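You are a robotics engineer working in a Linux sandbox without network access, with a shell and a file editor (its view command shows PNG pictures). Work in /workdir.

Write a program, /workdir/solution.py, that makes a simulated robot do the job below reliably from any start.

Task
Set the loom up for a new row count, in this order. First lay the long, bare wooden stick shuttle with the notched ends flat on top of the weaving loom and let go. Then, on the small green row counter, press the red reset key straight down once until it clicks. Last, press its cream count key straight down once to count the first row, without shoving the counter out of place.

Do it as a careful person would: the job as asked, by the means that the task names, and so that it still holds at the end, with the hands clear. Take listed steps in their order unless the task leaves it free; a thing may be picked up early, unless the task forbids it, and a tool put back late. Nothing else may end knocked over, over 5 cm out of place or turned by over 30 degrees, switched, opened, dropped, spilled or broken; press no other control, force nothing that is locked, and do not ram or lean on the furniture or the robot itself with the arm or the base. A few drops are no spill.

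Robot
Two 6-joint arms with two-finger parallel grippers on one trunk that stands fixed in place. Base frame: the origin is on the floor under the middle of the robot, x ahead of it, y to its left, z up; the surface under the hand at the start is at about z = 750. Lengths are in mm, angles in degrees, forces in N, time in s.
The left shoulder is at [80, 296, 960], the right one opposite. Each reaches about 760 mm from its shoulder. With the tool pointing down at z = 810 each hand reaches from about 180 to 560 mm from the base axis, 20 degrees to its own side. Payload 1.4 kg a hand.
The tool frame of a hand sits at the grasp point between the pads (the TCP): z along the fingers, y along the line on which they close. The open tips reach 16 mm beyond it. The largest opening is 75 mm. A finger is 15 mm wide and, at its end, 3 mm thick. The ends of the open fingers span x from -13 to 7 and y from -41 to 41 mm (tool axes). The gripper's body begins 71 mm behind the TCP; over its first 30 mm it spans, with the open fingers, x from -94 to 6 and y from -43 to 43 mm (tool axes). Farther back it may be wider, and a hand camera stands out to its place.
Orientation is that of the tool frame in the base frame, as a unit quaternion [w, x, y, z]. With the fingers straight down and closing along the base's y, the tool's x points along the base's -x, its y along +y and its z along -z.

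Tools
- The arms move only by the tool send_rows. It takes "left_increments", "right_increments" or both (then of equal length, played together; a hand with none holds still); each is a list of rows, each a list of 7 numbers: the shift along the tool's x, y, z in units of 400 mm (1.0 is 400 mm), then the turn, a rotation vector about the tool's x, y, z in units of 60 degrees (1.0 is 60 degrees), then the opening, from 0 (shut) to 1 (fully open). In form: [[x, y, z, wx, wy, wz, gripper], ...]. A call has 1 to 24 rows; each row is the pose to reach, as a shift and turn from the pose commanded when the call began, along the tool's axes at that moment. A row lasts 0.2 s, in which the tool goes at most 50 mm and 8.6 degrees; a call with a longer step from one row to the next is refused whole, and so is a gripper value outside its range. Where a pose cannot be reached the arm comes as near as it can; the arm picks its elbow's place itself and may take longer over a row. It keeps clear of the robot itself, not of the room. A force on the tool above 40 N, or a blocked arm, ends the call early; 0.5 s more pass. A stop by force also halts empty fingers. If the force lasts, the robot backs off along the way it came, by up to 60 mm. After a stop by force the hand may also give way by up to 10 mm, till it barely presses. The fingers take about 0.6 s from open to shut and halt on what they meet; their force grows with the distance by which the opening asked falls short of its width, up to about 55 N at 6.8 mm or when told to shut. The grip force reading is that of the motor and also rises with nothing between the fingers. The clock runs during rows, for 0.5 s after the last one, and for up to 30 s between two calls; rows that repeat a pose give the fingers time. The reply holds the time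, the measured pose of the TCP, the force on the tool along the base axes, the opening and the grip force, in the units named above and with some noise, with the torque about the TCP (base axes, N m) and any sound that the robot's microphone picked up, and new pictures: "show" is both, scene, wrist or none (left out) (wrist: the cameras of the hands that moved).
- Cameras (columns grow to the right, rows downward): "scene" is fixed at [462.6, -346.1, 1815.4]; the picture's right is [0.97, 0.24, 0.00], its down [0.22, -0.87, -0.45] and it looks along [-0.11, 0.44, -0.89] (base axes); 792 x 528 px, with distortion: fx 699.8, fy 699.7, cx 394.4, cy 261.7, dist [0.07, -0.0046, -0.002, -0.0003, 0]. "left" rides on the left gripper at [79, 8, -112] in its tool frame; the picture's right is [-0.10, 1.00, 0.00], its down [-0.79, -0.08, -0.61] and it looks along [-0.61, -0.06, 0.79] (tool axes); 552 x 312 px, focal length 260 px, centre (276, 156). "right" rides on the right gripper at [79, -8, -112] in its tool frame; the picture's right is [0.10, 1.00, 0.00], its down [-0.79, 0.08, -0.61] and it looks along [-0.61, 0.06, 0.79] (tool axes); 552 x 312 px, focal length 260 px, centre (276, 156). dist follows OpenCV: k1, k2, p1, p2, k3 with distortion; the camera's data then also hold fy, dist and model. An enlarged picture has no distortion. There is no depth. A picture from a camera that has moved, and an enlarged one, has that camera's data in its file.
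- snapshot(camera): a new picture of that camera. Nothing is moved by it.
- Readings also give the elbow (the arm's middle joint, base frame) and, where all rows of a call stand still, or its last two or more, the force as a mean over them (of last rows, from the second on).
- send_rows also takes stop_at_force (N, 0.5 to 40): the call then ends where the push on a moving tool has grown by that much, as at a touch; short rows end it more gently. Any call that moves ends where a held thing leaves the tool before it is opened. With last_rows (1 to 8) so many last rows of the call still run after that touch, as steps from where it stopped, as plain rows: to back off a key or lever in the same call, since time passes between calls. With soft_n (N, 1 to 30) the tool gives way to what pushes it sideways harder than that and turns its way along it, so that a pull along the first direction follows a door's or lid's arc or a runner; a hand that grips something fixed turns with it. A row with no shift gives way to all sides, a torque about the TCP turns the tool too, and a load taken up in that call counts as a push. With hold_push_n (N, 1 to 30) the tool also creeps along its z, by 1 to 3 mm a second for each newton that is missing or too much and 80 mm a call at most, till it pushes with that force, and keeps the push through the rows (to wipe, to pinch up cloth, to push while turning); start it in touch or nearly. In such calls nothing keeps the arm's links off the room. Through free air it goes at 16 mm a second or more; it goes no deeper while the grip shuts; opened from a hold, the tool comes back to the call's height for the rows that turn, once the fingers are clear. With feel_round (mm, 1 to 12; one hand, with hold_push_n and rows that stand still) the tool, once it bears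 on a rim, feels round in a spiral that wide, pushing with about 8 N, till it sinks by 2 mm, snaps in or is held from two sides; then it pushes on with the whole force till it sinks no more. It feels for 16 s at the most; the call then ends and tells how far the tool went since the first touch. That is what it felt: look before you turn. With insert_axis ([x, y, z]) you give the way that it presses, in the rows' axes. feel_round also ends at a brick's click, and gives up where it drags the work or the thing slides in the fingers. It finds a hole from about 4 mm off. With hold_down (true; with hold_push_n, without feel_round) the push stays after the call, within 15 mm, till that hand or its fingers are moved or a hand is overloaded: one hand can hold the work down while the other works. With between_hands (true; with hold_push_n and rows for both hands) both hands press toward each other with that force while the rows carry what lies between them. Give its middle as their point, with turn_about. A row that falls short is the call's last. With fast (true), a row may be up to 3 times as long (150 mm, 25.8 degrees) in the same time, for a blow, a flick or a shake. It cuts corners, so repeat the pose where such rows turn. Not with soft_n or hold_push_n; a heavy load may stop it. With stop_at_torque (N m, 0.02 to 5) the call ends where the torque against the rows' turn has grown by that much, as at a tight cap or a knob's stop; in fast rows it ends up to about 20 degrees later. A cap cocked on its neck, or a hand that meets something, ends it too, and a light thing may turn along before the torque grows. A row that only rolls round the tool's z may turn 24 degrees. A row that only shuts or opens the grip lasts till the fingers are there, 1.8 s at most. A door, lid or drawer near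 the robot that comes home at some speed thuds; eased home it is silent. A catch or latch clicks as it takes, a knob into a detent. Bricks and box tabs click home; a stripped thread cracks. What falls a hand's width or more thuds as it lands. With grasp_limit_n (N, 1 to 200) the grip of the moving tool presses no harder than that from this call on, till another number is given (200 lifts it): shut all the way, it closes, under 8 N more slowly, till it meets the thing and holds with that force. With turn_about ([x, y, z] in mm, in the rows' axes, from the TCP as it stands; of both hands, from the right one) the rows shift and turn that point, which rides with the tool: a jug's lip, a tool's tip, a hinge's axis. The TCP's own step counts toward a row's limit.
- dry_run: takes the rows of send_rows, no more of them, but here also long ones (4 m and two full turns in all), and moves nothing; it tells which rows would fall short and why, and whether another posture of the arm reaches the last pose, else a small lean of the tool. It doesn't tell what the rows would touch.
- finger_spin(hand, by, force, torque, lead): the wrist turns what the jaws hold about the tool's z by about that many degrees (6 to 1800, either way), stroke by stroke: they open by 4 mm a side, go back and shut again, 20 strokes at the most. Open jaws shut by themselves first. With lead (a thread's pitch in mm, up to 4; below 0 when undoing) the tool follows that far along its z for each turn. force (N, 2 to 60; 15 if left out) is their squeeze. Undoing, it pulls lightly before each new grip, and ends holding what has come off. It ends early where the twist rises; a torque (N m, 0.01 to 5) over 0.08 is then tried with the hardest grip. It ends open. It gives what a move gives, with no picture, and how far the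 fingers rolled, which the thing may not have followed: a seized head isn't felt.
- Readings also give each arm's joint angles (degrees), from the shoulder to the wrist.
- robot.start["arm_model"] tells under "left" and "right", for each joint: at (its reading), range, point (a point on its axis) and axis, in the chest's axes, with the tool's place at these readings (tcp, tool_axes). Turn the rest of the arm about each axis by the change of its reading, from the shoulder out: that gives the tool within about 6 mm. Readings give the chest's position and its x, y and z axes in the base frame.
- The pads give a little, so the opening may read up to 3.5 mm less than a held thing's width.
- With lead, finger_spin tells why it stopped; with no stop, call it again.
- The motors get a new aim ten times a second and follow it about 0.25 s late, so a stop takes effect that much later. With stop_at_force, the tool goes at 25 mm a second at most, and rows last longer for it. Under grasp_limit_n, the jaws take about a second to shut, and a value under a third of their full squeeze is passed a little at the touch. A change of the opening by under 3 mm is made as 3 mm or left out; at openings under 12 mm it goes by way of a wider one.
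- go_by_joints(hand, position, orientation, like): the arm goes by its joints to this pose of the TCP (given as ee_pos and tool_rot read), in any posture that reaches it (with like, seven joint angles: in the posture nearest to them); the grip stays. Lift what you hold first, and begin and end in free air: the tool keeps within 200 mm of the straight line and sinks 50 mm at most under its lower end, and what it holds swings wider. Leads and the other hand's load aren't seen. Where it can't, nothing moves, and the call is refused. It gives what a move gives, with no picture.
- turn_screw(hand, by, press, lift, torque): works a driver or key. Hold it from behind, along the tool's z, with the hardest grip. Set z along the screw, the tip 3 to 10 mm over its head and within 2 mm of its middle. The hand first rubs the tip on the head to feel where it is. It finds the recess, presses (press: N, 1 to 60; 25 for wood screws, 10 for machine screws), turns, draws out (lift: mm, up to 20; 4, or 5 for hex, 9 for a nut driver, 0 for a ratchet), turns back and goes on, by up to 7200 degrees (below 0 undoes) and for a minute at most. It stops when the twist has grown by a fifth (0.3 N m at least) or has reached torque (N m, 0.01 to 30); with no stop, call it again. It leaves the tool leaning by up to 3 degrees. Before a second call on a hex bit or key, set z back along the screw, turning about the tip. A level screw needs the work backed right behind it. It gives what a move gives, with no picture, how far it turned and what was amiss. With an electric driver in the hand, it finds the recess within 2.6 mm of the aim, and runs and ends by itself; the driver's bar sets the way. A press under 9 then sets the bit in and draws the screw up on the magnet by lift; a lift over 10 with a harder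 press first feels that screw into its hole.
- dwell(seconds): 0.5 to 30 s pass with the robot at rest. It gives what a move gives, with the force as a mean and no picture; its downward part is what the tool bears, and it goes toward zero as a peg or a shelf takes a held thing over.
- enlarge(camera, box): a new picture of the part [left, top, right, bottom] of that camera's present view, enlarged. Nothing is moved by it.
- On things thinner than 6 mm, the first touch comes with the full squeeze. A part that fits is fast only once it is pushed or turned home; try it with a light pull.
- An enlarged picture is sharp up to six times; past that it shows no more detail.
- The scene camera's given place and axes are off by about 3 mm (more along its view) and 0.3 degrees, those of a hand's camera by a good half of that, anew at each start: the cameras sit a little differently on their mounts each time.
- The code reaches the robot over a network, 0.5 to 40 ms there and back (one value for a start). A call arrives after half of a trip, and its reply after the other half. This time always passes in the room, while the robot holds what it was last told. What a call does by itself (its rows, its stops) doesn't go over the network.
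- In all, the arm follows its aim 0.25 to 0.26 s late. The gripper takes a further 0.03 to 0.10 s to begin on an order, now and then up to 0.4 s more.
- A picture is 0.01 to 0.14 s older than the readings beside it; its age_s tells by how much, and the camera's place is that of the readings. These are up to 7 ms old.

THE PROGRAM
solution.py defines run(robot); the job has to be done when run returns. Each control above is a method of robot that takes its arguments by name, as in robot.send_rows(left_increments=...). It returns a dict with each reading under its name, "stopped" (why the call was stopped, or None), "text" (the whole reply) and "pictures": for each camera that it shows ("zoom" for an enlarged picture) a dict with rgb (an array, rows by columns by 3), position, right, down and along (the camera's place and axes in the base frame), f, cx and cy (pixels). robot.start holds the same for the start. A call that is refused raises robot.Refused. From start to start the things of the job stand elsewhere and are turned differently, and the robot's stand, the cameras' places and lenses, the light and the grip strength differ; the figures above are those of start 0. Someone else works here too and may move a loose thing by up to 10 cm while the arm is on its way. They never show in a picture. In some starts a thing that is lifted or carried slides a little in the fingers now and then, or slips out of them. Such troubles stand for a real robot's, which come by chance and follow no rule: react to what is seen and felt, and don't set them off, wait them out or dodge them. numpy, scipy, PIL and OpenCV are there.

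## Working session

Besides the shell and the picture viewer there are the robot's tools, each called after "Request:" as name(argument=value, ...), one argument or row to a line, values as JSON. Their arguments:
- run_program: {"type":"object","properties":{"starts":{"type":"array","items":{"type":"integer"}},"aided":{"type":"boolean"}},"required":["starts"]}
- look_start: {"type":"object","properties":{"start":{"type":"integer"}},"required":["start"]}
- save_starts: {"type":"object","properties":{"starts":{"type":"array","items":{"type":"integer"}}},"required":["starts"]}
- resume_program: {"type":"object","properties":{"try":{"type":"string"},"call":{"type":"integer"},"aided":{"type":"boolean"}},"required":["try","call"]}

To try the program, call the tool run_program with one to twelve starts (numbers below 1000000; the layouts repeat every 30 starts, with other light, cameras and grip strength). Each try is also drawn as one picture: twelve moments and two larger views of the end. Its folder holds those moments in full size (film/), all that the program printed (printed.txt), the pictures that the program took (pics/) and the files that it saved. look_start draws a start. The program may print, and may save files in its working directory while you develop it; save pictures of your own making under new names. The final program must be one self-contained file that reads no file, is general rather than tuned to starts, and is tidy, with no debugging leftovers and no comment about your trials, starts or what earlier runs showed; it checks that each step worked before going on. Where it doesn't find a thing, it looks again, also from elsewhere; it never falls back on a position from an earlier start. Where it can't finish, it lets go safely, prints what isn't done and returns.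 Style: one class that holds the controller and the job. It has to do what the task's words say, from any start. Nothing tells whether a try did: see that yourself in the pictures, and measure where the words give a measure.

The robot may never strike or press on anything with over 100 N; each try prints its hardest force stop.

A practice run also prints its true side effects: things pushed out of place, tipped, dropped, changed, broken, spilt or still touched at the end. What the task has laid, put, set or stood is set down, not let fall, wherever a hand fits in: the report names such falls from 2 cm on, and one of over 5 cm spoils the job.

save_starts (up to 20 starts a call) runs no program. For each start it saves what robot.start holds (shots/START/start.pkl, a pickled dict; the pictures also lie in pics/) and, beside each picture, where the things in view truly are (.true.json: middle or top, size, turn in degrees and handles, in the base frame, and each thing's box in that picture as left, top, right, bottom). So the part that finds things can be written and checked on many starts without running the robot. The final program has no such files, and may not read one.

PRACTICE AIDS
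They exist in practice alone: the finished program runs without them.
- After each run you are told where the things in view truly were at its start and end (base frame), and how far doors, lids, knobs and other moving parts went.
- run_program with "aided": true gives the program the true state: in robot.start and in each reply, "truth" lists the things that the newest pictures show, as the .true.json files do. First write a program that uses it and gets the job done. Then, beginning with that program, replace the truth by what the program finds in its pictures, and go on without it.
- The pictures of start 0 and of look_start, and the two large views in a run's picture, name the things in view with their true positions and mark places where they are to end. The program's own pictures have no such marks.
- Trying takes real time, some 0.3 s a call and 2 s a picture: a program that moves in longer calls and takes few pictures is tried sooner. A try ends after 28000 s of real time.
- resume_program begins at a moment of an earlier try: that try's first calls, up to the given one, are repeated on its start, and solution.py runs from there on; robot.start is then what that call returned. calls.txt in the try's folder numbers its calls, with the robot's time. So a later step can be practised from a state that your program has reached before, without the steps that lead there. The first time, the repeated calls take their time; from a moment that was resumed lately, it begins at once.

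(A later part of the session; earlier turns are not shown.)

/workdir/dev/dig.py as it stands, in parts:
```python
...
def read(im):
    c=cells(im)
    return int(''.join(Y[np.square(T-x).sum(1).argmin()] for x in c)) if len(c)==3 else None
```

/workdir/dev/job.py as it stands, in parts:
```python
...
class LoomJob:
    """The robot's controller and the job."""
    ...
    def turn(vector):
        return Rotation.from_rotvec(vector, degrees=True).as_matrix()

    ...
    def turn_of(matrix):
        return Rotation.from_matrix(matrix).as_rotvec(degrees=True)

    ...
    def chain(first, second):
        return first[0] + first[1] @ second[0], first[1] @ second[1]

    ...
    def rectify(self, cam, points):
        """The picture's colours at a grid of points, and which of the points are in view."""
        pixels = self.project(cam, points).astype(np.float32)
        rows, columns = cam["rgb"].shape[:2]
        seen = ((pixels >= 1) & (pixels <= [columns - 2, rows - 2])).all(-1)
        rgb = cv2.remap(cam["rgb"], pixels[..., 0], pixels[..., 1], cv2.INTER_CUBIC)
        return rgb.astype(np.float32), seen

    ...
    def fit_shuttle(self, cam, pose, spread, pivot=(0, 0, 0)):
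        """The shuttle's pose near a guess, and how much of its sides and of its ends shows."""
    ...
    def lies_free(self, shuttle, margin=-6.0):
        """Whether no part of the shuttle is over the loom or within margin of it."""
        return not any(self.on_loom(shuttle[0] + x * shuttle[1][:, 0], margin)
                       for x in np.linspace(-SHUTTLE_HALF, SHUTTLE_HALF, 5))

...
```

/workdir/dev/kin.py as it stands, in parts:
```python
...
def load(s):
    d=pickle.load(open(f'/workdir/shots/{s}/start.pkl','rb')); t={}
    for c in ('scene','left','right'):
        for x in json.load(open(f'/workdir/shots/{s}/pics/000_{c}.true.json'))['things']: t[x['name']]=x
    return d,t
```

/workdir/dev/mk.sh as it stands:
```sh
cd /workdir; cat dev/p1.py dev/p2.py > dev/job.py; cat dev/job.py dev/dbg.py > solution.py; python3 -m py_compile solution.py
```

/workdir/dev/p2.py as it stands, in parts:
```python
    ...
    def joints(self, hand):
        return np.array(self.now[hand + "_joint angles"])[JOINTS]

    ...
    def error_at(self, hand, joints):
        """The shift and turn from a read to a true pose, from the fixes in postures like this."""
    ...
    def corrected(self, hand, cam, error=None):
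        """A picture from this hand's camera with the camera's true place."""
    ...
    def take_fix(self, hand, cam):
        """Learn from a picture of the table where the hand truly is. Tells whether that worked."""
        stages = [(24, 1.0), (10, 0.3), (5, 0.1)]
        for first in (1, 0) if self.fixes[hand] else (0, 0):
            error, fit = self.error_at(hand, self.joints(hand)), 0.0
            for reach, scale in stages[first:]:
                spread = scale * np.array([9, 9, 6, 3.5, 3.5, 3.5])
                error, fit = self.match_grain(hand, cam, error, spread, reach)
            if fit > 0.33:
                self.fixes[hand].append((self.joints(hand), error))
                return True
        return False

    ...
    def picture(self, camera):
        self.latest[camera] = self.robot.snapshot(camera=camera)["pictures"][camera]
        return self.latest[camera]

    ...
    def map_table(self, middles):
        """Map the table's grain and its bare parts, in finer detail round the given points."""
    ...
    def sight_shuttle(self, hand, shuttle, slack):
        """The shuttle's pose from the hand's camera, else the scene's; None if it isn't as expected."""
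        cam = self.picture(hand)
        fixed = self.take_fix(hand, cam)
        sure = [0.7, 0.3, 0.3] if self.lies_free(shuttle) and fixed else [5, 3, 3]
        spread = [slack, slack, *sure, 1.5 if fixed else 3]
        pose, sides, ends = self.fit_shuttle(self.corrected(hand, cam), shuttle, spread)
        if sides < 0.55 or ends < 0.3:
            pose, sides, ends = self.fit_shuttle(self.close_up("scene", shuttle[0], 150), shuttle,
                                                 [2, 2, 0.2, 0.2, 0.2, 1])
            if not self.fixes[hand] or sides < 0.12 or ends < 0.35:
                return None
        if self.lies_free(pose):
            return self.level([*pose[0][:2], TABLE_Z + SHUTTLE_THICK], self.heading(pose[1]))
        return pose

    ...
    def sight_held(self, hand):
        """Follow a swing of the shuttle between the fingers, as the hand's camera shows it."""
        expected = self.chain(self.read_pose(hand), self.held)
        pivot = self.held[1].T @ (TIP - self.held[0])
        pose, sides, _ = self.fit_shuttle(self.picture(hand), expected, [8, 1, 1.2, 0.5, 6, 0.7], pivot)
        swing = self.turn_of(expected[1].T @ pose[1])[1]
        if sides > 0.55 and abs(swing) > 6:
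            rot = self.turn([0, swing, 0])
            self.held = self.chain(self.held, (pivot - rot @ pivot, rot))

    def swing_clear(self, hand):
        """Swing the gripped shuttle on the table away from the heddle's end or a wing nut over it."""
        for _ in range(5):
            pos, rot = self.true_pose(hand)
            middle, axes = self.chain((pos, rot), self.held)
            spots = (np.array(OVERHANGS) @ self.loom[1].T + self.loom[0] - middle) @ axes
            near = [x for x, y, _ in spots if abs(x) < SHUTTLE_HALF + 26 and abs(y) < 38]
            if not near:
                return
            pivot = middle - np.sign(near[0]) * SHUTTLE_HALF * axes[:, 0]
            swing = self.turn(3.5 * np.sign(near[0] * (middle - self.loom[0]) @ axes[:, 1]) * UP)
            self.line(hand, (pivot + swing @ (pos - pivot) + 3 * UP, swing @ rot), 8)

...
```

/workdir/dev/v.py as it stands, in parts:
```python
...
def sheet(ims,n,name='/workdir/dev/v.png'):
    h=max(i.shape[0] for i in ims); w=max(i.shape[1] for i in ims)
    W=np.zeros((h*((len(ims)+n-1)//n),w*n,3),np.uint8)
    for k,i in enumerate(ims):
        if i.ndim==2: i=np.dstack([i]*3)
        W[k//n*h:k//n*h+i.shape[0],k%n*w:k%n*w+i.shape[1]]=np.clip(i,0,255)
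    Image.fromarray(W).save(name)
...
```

```bash
cd /workdir/dev; cat > t12.py <<'E'
from v import *
from job import *
j=LoomJob.__new__(LoomJob)
def swing(self,cam,expected,pivot):
    swings=np.arange(-30,31,1.0)
    x,y,side,shift=np.meshgrid(np.linspace(max(pivot[0]-60,-115),pivot[0]-10,20),[-14,14],[-0.8,0.8],np.arange(-2.5,2.6,.5),indexing='ij')
    points=np.stack([x,y+side+shift,0*x],-1).reshape(-1,3)-pivot
    points=(points@self.turn(np.outer(swings,[0,1,0])).transpose(0,2,1)+pivot)@expected[1].T+expected[0]
    rgb,seen=self.rectify(cam,points)
    rgb=np.log(rgb+20).reshape(-1,*x.shape,3); seen=seen.reshape(-1,*x.shape).all(3)
    step=np.minimum(np.linalg.norm(rgb[:,:,:,0]-rgb[:,:,:,1],axis=-1),CAP)/CAP
    sc=((step*seen).sum(1)/np.maximum(seen.sum(1),5))
    sc=sc.mean(1).max(1)
    best=sc>sc.max()-0.04
    return swings[best].mean(),sc.max(),sc[np.abs(swings)<4].max(),np.ptp(swings[best])
CAP=float(sys.argv[1])
data=pickle.load(open('/tmp/held.pkl','rb')); E=[]
for d,n,a,t,r0 in data:
    s=swing(j,a[0],a[1],a[3]); 
    if t<=3: E.append(s)
    if t>6 or abs(s[0])>5: print(d,n,'tilt',t,'piv %.0f'%a[3][0],np.round(s,2))
E=np.array(E); print(E.mean(0),E.std(0),np.percentile(E[:,1],[1,5,50]))
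E
python3 t12.py 0.4
```

```text
016_start28 28 tilt 0 piv 5 [25.14  0.85  0.74  7.  ]
016_start28 30 tilt 1 piv 5 [-5.5   0.96  0.89  3.  ]
016_start33 25 tilt 0 piv -87 [-8.5  1.   1.  21. ]
016_start33 29 tilt 1 piv -87 [-10.5   1.    1.   25. ]
016_start33 35 tilt 1 piv -87 [-12.12   0.94   0.88  18.  ]
016_start35 54 tilt 1 piv -15 [29.5   0.81  0.3   1.  ]
016_start35 56 tilt 1 piv -15 [22.    0.84  0.31  0.  ]
016_start35 58 tilt 1 piv -15 [17.5   0.78  0.51  1.  ]
016_start35 60 tilt 2 piv -15 [23.2   0.67  0.36 11.  ]
016_start35 65 tilt 1 piv -15 [22.5   0.69  0.36  1.  ]
016_start44 30 tilt 1 piv 5 [12.5   0.97  0.94 31.  ]
016_start44 32 tilt 1 piv 5 [ 5.42  0.95  0.94 24.  ]
016_start52 37 tilt 0 piv -87 [-16.    1.    0.9  14. ]
016_start52 39 tilt 1 piv -87 [-18.5    1.     0.82  19.  ]
016_start52 41 tilt 0 piv -87 [-15.     1.     0.91  20.  ]
016_start52 43 tilt 2 piv -87 [-10.5    0.99   0.91  55.  ]
016_start52 62 tilt 1 piv -87 [-5.19  1.    0.91 55.  ]
016_start52 112 tilt 8 piv -30 [-7.  1.  1. 16.]
016_start52 114 tilt 10 piv -30 [-12.25   0.94   0.85  14.  ]
016_start52 116 tilt 9 piv -30 [-11.44   0.99   0.95  18.  ]
016_start52 118 tilt 9 piv -30 [-13.75   0.93   0.84  16.  ]
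016_start52 123 tilt 9 piv -30 [-13.     0.96   0.83  11.  ]
017_start21 31 tilt 2 piv -90 [29.    0.99  0.91  2.  ]
017_start21 35 tilt 2 piv -90 [ 7.85  0.96  0.88 47.  ]
017_start24 26 tilt 0 piv -15 [-6.5   1.    0.99  7.  ]
017_start24 28 tilt 0 piv -15 [-5.44  1.    1.    9.  ]
017_start24 32 tilt 1 piv -15 [15.8   0.75  0.64 30.  ]
017_start24 37 tilt 0 piv -15 [-7.5   0.76  0.7   1.  ]
017_start51 51 tilt 20 piv -90 [10.    1.    0.96 34.  ]
017_start51 53 tilt 3 piv -90 [18.95  1.    0.84 21.  ]
017_start51 55 tilt 3 piv -90 [17.78  0.98  0.83  9.  ]
017_start51 57 tilt 2 piv -90 [24.75  0.94  0.84 18.  ]
017_start51 62 tilt 5 piv -90 [18.5   1.    0.92 24.  ]
017_start52 25 tilt 1 piv -60 [-6.    0.99  0.98  8.  ]
017_start52 27 tilt 1 piv -60 [-5.5   1.    0.98  9.  ]
017_start52 29 tilt 0 piv -60 [-6.5   0.99  0.95  7.  ]
017_start52 31 tilt 1 piv -60 [-6.    0.99  0.97  8.  ]
017_start52 36 tilt 1 piv -60 [-6.67  1.    0.95  6.  ]
018_start27 81 tilt 3 piv 5 [-9.1   0.94  0.81 10.  ]
018_start27 85 tilt 1 piv 5 [29.5   0.82  0.75  1.  ]
018_start3 42 tilt 0 piv -59 [-6.    1.    0.99  6.  ]
018_start3 44 tilt 1 piv -59 [-7.    1.    0.92  4.  ]
018_start3 46 tilt 0 piv -59 [-7.5   0.99  0.93  5.  ]
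018_start3 48 tilt 1 piv -59 [-7.5   1.    0.93  5.  ]
018_start3 54 tilt 0 piv -59 [-6.5   0.99  0.96  7.  ]
018_start35 27 tilt 3 piv -59 [18.    0.73  0.34  6.  ]
018_start5 43 tilt 0 piv -11 [-5.11  1.    0.98  9.  ]
018_start51 93 tilt 5 piv 5 [-7.    0.89  0.84  4.  ]
018_start51 97 tilt 3 piv 5 [-7.5   0.89  0.81  1.  ]
018_start8 40 tilt 1 piv 5 [-5.5  1.   1.  11. ]
018_start8 42 tilt 1 piv 5 [-6.85  0.86  0.86 13.  ]
018_start8 44 tilt 1 piv 5 [-5.75  0.94  0.93 10.  ]
018_start8 46 tilt 1 piv 5 [-5.5   0.82  0.79 10.  ]
018_start8 51 tilt 1 piv 5 [-6.71  0.86  0.84 10.  ]
019_start2 58 tilt 12 piv 5 [6.5  0.99 0.88 3.  ]
019_start2 60 tilt 1 piv 5 [8.   0.92 0.86 6.  ]
019_start2 62 tilt 2 piv 5 [5.67 0.89 0.88 6.  ]
019_start2 67 tilt 1 piv 5 [7.2  0.9  0.89 7.  ]
019_start4 61 tilt 22 piv 5 [20.5   0.98  0.51  7.  ]
019_start4 63 tilt 16 piv 5 [22.5   0.88  0.49 13.  ]
019_start4 65 tilt 17 piv 5 [20.25  0.9   0.47  4.  ]
019_start4 70 tilt 18 piv 5 [20.62  0.91  0.44  8.  ]
019_start43 81 tilt 11 piv 5 [-11.     0.84   0.79  10.  ]
019_start43 83 tilt 8 piv 5 [-9.3   0.96  0.91 10.  ]
019_start43 85 tilt 7 piv 5 [-9.57  0.94  0.92 11.  ]
019_start43 90 tilt 7 piv 5 [-10.71   0.96   0.9    7.  ]
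019_start7 63 tilt 12 piv 5 [-0.82  0.85  0.85 12.  ]
[-0.90821993  0.96049942  0.92978399 10.51724138] [7.74822083 0.06300082 0.12508857 9.12223766] [0.72215829 0.8242036  0.98913314]
```

```bash
cd /workdir/dev; cat > t11.py <<'E'
from v import *
from job import *
j=LoomJob.__new__(LoomJob); j.rng=np.random.default_rng(int(sys.argv[1]))
data=pickle.load(open('/tmp/held.pkl','rb')); S=[]
for d,n,a,t,r0 in data:
    for fake in ((0,) if n%4 else (0,18,-18)):
        rot=j.turn([0,-fake,0]); exp=j.chain(a[1],(a[3]-rot@a[3],rot))
        r=j.fit_shuttle(a[0],exp,[8,1,1.2,.5,9,.7],a[3])
        sw=j.turn_of(exp[1].T@r[0][1])[1]
        if abs(sw)>6 or fake:
            q=j.fit_shuttle(a[0],exp,[8,1,1.2,.5,1,.7],a[3])
            acc=abs(sw)>6 and r[1]>.5 and r[1]+r[2]/2>q[1]+q[2]/2+0.15
            if fake: S.append((fake,acc,abs(sw-fake)<7))
            else: print(d,n,'tilt',t,'swing %.1f sides %.2f ends %.2f | %.2f %.2f'%(sw,r[1],r[2],q[1],q[2]),acc)
import collections; print(sorted(collections.Counter(S).items()))
E
export OMP_NUM_THREADS=1; python3 t11.py 1 > /tmp/b.txt & python3 t11.py 2 > /tmp/c.txt; wait; cat /tmp/b.txt /tmp/c.txt
```

```text
016_start21 79 tilt 4 swing 35.3 sides 0.68 ends 0.08 | 0.52 0.17 False
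016_start21 83 tilt 3 swing 54.1 sides 0.63 ends 0.04 | 0.27 0.00 True
016_start52 112 tilt 8 swing 7.5 sides 0.72 ends 0.29 | 0.63 0.00 True
017_start21 40 tilt 2 swing 19.5 sides 0.93 ends 0.42 | 0.55 0.96 False
017_start51 51 tilt 20 swing 20.5 sides 1.00 ends 0.50 | 0.25 0.50 True
017_start51 53 tilt 3 swing 15.7 sides 0.73 ends 0.21 | 0.93 0.17 False
017_start51 57 tilt 2 swing 6.7 sides 0.70 ends 0.12 | 0.73 0.08 False
017_start51 62 tilt 5 swing 9.6 sides 0.52 ends 0.42 | 0.63 0.17 False
018_start29 36 tilt 1 swing -7.7 sides 0.50 ends 0.33 | 0.43 0.04 False
018_start8 42 tilt 1 swing -9.2 sides 0.48 ends 0.25 | 0.50 0.08 False
018_start8 44 tilt 1 swing -7.6 sides 0.43 ends 0.29 | 0.43 0.29 False
019_start0 68 tilt 1 swing -6.7 sides 0.55 ends 0.33 | 0.60 0.17 False
019_start18 72 tilt 0 swing 31.9 sides 0.52 ends 0.00 | 0.33 0.21 False
019_start4 61 tilt 22 swing -6.4 sides 0.27 ends 0.17 | 0.32 0.17 False
019_start4 63 tilt 16 swing 15.7 sides 0.25 ends 0.08 | 0.17 0.00 False
019_start4 65 tilt 17 swing 21.7 sides 0.33 ends 0.33 | 0.15 0.00 False
019_start4 70 tilt 18 swing 17.6 sides 0.20 ends 0.33 | 0.10 0.25 False
019_start7 72 tilt 2 swing 6.1 sides 0.55 ends 0.00 | 0.50 0.04 False
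[((-18, np.False_, np.False_), 3), ((-18, np.False_, np.True_), 1), ((-18, np.True_, np.False_), 12), ((-18, np.True_, np.True_), 30), ((18, np.False_, np.False_), 2), ((18, np.False_, np.True_), 9), ((18, np.True_, np.False_), 1), ((18, np.True_, np.True_), 34)]
016_start21 79 tilt 4 swing 35.2 sides 0.68 ends 0.08 | 0.53 0.21 False
016_start21 83 tilt 3 swing 54.7 sides 0.63 ends 0.12 | 0.27 0.00 True
016_start52 112 tilt 8 swing 7.5 sides 0.72 ends 0.29 | 0.63 0.00 True
017_start21 40 tilt 2 swing 19.5 sides 0.93 ends 0.42 | 0.57 0.96 False
017_start51 51 tilt 20 swing 20.5 sides 1.00 ends 0.50 | 0.23 0.50 True
017_start51 53 tilt 3 swing 17.5 sides 0.73 ends 0.25 | 0.85 0.12 False
017_start51 57 tilt 2 swing 6.7 sides 0.70 ends 0.12 | 0.75 0.08 False
017_start51 62 tilt 5 swing 9.4 sides 0.53 ends 0.33 | 0.65 0.17 False
018_start29 36 tilt 1 swing -7.8 sides 0.50 ends 0.33 | 0.43 0.04 False
018_start8 42 tilt 1 swing -7.5 sides 0.50 ends 0.25 | 0.50 0.08 False
019_start0 68 tilt 1 swing -7.0 sides 0.55 ends 0.29 | 0.60 0.17 False
019_start18 72 tilt 0 swing 29.7 sides 0.53 ends 0.00 | 0.30 0.21 False
019_start4 61 tilt 22 swing -6.5 sides 0.25 ends 0.17 | 0.37 0.17 False
019_start4 63 tilt 16 swing 15.8 sides 0.23 ends 0.08 | 0.17 0.00 False
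019_start4 65 tilt 17 swing 21.7 sides 0.33 ends 0.33 | 0.15 0.00 False
019_start4 70 tilt 18 swing 17.3 sides 0.27 ends 0.33 | 0.10 0.25 False
019_start7 72 tilt 2 swing 6.0 sides 0.55 ends 0.00 | 0.50 0.00 False
[((-18, np.False_, np.False_), 5), ((-18, np.False_, np.True_), 1), ((-18, np.True_, np.False_), 10), ((-18, np.True_, np.True_), 30), ((18, np.False_, np.False_), 3), ((18, np.False_, np.True_), 7), ((18, np.True_, np.False_), 1), ((18, np.True_, np.True_), 35)]
```

```bash
cd /workdir/dev; sed -i 's/if fake: S.append((fake,acc,abs(sw-fake)<7))/if fake: S.append((fake,bool(acc),bool(abs(sw-fake)<7))); acc and abs(sw-fake)>=7 and print("   W",d,n,fake,round(sw),round(r[1],2),round(r[2],2),round(q[1],2),round(q[2],2),round(a[3][0]))/' t11.py; python3 t11.py 1 | grep " W"
```

```text
   W 016_start28 28 -18 14 0.63 0.38 0.5 0.12 5
   W 016_start44 32 -18 11 0.78 0.33 0.53 0.17 5
   W 016_start46 32 -18 27 0.77 0.17 0.45 0.04 5
   W 016_start52 116 -18 23 0.83 0.33 0.72 0.04 -30
   W 017_start21 40 18 36 0.95 0.42 0.38 0.38 -90
   W 017_start24 32 -18 10 0.73 0.46 0.57 0.17 -15
   W 018_start29 36 -18 26 0.78 0.17 0.52 0.0 5
   W 018_start3 128 -18 7 0.68 0.33 0.55 0.17 5
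   W 018_start8 44 -18 24 0.63 0.33 0.4 0.04 5
   W 019_start2 60 -18 23 0.82 0.33 0.38 0.12 5
   W 019_start20 44 -18 31 0.58 0.12 0.25 0.0 5
   W 019_start4 32 -18 12 0.62 0.21 0.38 0.17 5
   W 019_start7 72 -18 30 0.63 0.08 0.47 0.0 5
```

```bash
cd /workdir; python3 - <<'E'
s=open('dev/p2.py').read()
a=s.index("        pose, sides, _ = self.fit_shuttle(self.picture(hand), expected"); b=s.index("    def swing_clear")
s=s[:a]+'''        cam = self.picture(hand)
        pose, sides, ends = self.fit_shuttle(cam, expected, [8, 1, 1.2, 0.5, 8, 0.7], pivot)
        swing = self.turn_of(expected[1].T @ pose[1])[1]
        if sides > 0.5 and 6 < abs(swing) < 28:
            _, old_sides, old_ends = self.fit_shuttle(cam, expected, [8, 1, 1.2, 0.5, 1, 0.7], pivot)
            if sides - old_sides + (ends - old_ends) / 2 > 0.15:
                rot = self.turn([0, swing, 0])
                self.held = self.chain(self.held, (pivot - rot @ pivot, rot))

'''+s[b:]
open('dev/p2.py','w').write(s)
E
sh dev/mk.sh; cd dev; cat > t13.py <<'E'
from v import *
from job import *
class Rb: pass
run=sys.argv[1]
L=pickle.load(open(f'/workdir/runs/{run}/log.pkl','rb'))
idx=[i for i,r in enumerate(L) if i and r.get('pictures')]; P={i:list(L[i]['pictures'].values())[0] for i in idx}
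rb=Rb(); rb.start=L[0]; j=LoomJob(rb); it=iter([P[i] for i in idx[2:4]]); j.latest['scene']=P[idx[0]]; j.close_up=lambda *a: next(it)
j.map_table([0,0]); ims=[P[idx[3]]['rgb'], np.clip(128+60*j.grain_map[0][100:628,200:800],0,255)]
for i in idx[4:6]:
    j.now=L[i-1]; mg=j.match_grain
    def spy(*a):
        r=mg(*a); print(i,a[-1],r[0].round(1),round(r[1],3)); return r
    j.match_grain=spy; print(j.take_fix('left',P[i])); j.match_grain=mg; ims.append(P[i]['rgb'])
sheet(ims,2)
E
python3 t13.py 019_start43
```

```text
8 24 [  3.8 -32.6  -1.2   2.9  -0.2   6.3] 0.093
8 10 [  4.6 -35.   -5.3   3.6  -1.2   6.9] 0.094
8 5 [  2.7 -37.   -2.1   3.5  -0.7   6.9] 0.103
8 24 [  3.8 -32.6  -1.3   2.9  -0.2   6.3] 0.093
8 10 [  4.6 -34.8  -5.2   3.6  -1.1   6.9] 0.094
8 5 [  2.8 -37.5  -1.8   3.6  -0.6   7. ] 0.103
False
13 24 [ -0.9 -13.8   0.2   1.6  -2.6   5. ] 0.109
13 10 [ -0.7 -14.    0.4   1.7  -2.1   5.2] 0.123
13 5 [ -0.6 -13.5   0.2   1.5  -2.4   5. ] 0.121
13 24 [ -0.9 -13.8   0.2   1.6  -2.6   5. ] 0.109
13 10 [ -0.7 -14.    0.4   1.7  -2.1   5.2] 0.123
13 5 [ -0.6 -13.5   0.2   1.5  -2.4   5. ] 0.121
False
```

View /workdir/dev/v.png

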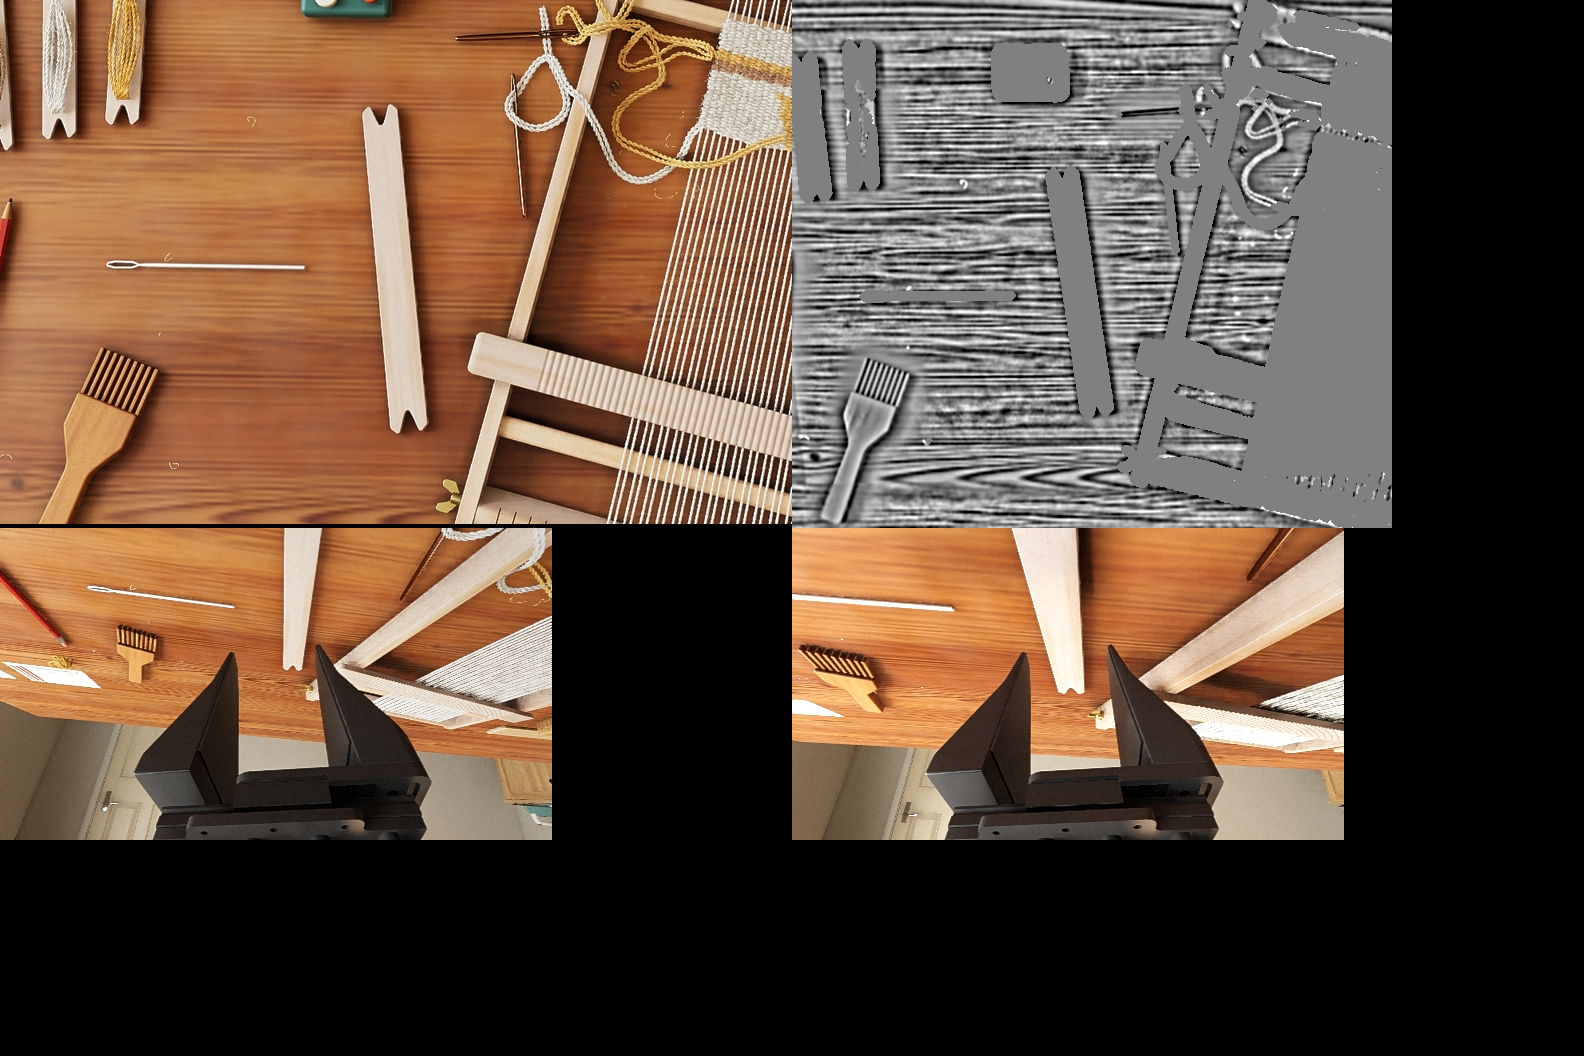

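```bash
cd /workdir; grep -n "fix\|sight_shuttle" runs/019_start43/trace.txt | cut -c1-170 | head -30; grep -h "   fix" runs/01[0-9]_*/trace.txt | python3 -c "
import sys,numpy as np
A=np.array([eval(l.split('fix')[1]) for l in sys.stdin]); print(len(A),A.std(0).round(1),np.abs(A).max(0))"; grep -c "take_fix.*False" runs/01[6-9]_*/trace.txt | grep -v ":0"
```

```text
14:take_fix (left) -> False [3.4s]
15:sight_shuttle (left ([512.6, -31.7, 757.0] R[8.4, 0.0, -0.0]) 6) -> ([521.6, -16.3, 757.0] R[4.8, 0.0, 0.0]) [3.7s]
22:take_fix (left) -> False [3.0s]
23:sight_shuttle (left ([521.6, -16.3, 757.0] R[4.8, 0.0, 0.0]) 3) -> ([522.0, -20.6, 757.0] R[3.7, 0.0, 0.0]) [3.2s]
70:take_fix (left) -> False [3.7s]
71:sight_shuttle (left ([448.2, 69.3, 778.2] R[63.9, -10.0, -0.0]) 6) -> ([445.0, 77.7, 780.8] R[58.5, -4.3, 1.9]) [4.0s]
81:take_fix (left) -> False [2.5s]
83:sight_shuttle (left ([445.0, 77.7, 780.8] R[58.5, -4.3, 1.9]) 3) -> None [3.3s]
99:take_fix (left) -> True [4.5s]
100:   fix [1.5, -7.4, 0.1, -4.7, -4.3, 4.5]
101:sight_shuttle (left ([448.0, 69.1, 778.1] R[63.9, -9.7, 2.4]) 6) -> ([445.8, 63.2, 777.3] R[63.2, -3.7, 1.3]) [4.9s]
110:take_fix (left) -> True [1.5s]
111:   fix [4.4, -9.3, -0.1, -2.7, -5.6, 5.2]
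113:sight_shuttle (left ([445.8, 63.2, 777.3] R[63.2, -3.7, 1.3]) 3) -> ([448.1, 68.0, 777.6] R[65.0, -3.8, 1.1]) [2.2s]
175:take_fix (right) -> True [2.6s]
176:   fix [9.3, -9.6, -4.9, -3.3, 1.1, -1.3]
197 [6.1 7.7 2.8 1.8 1.8 2.7] [18.5 19.4 14.   5.2  5.6  6.7]
runs/017_start51/trace.txt:1
runs/019_start18/trace.txt:1
runs/019_start43/trace.txt:4
```

```bash
cd /workdir; python3 - <<'E'
s=open('dev/p2.py').read()
a=s.index("        stages = [(24, 1.0)"); b=s.index("                spread = scale * np.array([9")
s=s[:a]+'''        stages = [(24, 1.0), (10, 0.3), (5, 0.1)]
        leans = [(0, 0), (-4, -4), (4, 4), (-4, 4), (4, -4), (-6, 0), (6, 0), (0, -6), (0, 6)]
        tries = [((0, 0), 1), ((0, 0), 0)] if self.fixes[hand] else [(lean, 0) for lean in leans]
        for lean, first in tries:
            error, fit = self.error_at(hand, self.joints(hand)) + [0, 0, 0, *lean, 0], 0.0
            for reach, scale in stages[first:]:
'''+s[b:]
open('dev/p2.py','w').write(s)
E
sh dev/mk.sh; cd dev; python3 t13.py 019_start43 | grep -v " 10 \| 24 "; cat > t14.py <<'E'
from v import *
from job import *
import glob,time
class Rb: pass
rng=np.random.default_rng(1)
for run in sorted(glob.glob('/workdir/runs/01[789]_start*'))[int(sys.argv[1])::2]:
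    L=pickle.load(open(run+'/log.pkl','rb'))
    idx=[i for i,r in enumerate(L) if i and r.get('pictures')]; P={i:list(L[i]['pictures'].values())[0] for i in idx}
    if len(idx)<6: continue
    rb=Rb(); rb.start=L[0]; j=LoomJob(rb); it=iter([P[i] for i in idx[2:4]]); j.latest['scene']=P[idx[0]]; j.close_up=lambda *a: next(it)
    j.map_table([0,0]); i=idx[4]; hand=list(L[i]['pictures'])[0]
    if hand=='zoom': continue
    j.now=L[i-1]
    if not j.take_fix(hand,P[i]): print(run,'base fails'); continue
    true=j.corrected(hand,P[i],j.fixes[hand][0][1]); res=[]
    for k in range(3):
        j.fixes[hand]=[]; t=rng.normal(size=3); t*=rng.uniform(6.5,8.5)/np.linalg.norm(t); e=np.r_[rng.normal(size=3)*[8,10,3],t]
        n=[0]; mg=LoomJob.match_grain
        def spy(*a): n[0]+=1; return mg(j,*a)
        j.match_grain=spy
        ok=j.take_fix(hand,j.corrected(hand,true,-e)); res.append((n[0]//3,bool(ok) and round(np.abs(j.fixes[hand][0][1]-e).max(),1)))
    print(run[-11:],res,flush=True)
E
export OMP_NUM_THREADS=1; python3 t14.py 0 > /tmp/b.txt & python3 t14.py 1 > /tmp/c.txt; wait; cat /tmp/b.txt /tmp/c.txt | sed 's/np.float64//g'
```

```text
8 5 [  2.7 -37.   -2.1   3.5  -0.7   6.9] 0.103
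8 5 [ -2.8 -13.    3.   -5.1  -3.3   4.5] 0.628
True
13 5 [-0.4 -8.1  4.5 -4.7 -3.8  4.4] 0.58
True
017_start21 [(1, (4.5)), (1, (1.8)), (1, (5.3))]
017_start24 [(1, (1.9)), (1, (7.7)), (1, (1.6))]
017_start52 [(1, (0.6)), (3, (1.4)), (1, (2.3))]
018_start19 [(1, (6.4)), (1, (2.2)), (1, (7.7))]
018_start29 [(1, (0.3)), (1, (1.6)), (1, (1.2))]
018_start35 [(1, (0.8)), (3, (0.4)), (3, (1.8))]
018_start51 [(1, (0.5)), (1, (5.8)), (1, (0.5))]
/019_start0 [(1, (1.6)), (3, (0.8)), (2, (2.4))]
/019_start2 [(1, (2.9)), (1, (2.7)), (3, (2.5))]
/019_start4 [(1, (1.7)), (3, (4.0)), (1, (1.3))]
/019_start7 [(1, (1.4)), (2, (2.6)), (1, (1.4))]
017_start22 [(1, (3.1)), (1, (2.4)), (1, (0.4))]
/017_start3 [(1, (3.6)), (1, (7.4)), (1, (1.3))]
017_start51 [(2, (5.0)), (3, (1.6)), (1, (3.0))]
/017_start6 [(2, (1.7)), (1, (0.6)), (1, (3.6))]
018_start27 [(1, (1.1)), (1, (2.1)), (1, (1.8))]
/018_start3 [(1, (2.7)), (3, (1.8)), (3, (2.4))]
/018_start5 [(1, (1.2)), (1, (1.3)), (1, (0.8))]
/018_start8 [(1, (4.0)), (3, (2.4)), (2, (4.5))]
019_start18 [(1, (2.5)), (1, (1.9)), (3, (1.5))]
019_start20 [(1, (3.1)), (3, (1.7)), (1, (1.1))]
019_start43 [(1, (1.9)), (2, (0.6)), (1, (10.2))]
```

```bash
cd /workdir; python3 - <<'E'
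s=open('dev/p2.py').read()
old=s[s.index("        sure = [0.7, 0.3, 0.3] if"):s.index("        pose, sides, ends = self.fit_shuttle(self.corrected(hand, cam), shuttle, spread)")]
s=s.replace(old,'''        unsure = [0.7, 0.3, 0.3, 1.5] if self.lies_free(shuttle) else [2.5, 1, 1, 1.5]
        spread = [slack, slack, *(unsure if fixed else [5, 3, 3, 3])]
''')
open('dev/p2.py','w').write(s)
E
sh dev/mk.sh; cd dev; python3 - <<'E'
from v import *
from job import *
class Rb: pass
L=pickle.load(open('/workdir/runs/019_start0/log.pkl','rb'))
idx=[i for i,r in enumerate(L) if i and r.get('pictures')]; P={i:list(L[i]['pictures'].values())[0] for i in idx}
rb=Rb(); rb.start=L[0]; j=LoomJob(rb); it=iter([P[i] for i in idx[2:4]]); j.latest['scene']=P[idx[0]]; j.close_up=lambda *a: next(it)
j.map_table([0,0])
for i in idx[4:8]:
    j.now=L[i-1]; print(i,j.take_fix('left',P[i]),j.fixes['left'][-1][1].round(1),[t for t in L[i]['truth'] if 'long stick' in t['name']], L[i-1]['left_ee_pos'])
print([t for t in L[29].get('truth',[]) if 'long stick' in t['name']],[t for t in L[31].get('truth',[]) if 'long stick' in t['name']])
E
```

```text
8 True [ 0.6 -5.2  2.7 -1.1 -3.1 -2.2] [{'name': 'long stick shuttle', 'centre': [574.0, -32.0, 753.0], 'size': [250.0, 28.0, 7.0], 'yaw': -180.0, 'tilt': 0, 'foot_top_z': [750.0, 757.0]}] [477.1, -32.0, 876.0]
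13 True [-0.5 -4.9  2.4 -1.1 -3.4 -2.7] [{'name': 'long stick shuttle', 'centre': [574.0, -32.0, 753.0], 'size': [250.0, 28.0, 7.0], 'yaw': -180.0, 'tilt': 0, 'foot_top_z': [750.0, 757.0]}] [535.7, -23.6, 791.8]
28 True [-3.5 -1.9 -0.8 -0.8 -3.7 -2.4] [{'name': 'long stick shuttle', 'centre': [575.0, -32.0, 842.0], 'size': [250.0, 28.0, 7.0], 'yaw': -180.0, 'tilt': 2, 'foot_top_z': [835.0, 848.0]}] [542.8, -28.1, 851.2]
30 False [-3.5 -1.9 -0.8 -0.8 -3.7 -2.4] [{'name': 'long stick shuttle', 'centre': [457.0, 50.0, 799.0], 'size': [250.0, 28.0, 7.0], 'yaw': -167.0, 'tilt': 6, 'foot_top_z': [785.0, 814.0]}] [463.5, 13.1, 853.1]
[{'name': 'long stick shuttle', 'centre': [458.0, 49.0, 800.0], 'size': [250.0, 28.0, 7.0], 'yaw': -167.0, 'tilt': 6, 'foot_top_z': [785.0, 814.0]}] [{'name': 'long stick shuttle', 'centre': [455.0, 53.0, 753.0], 'size': [250.0, 28.0, 7.0], 'yaw': -170.0, 'tilt': 0, 'foot_top_z': [750.0, 757.0]}]
```

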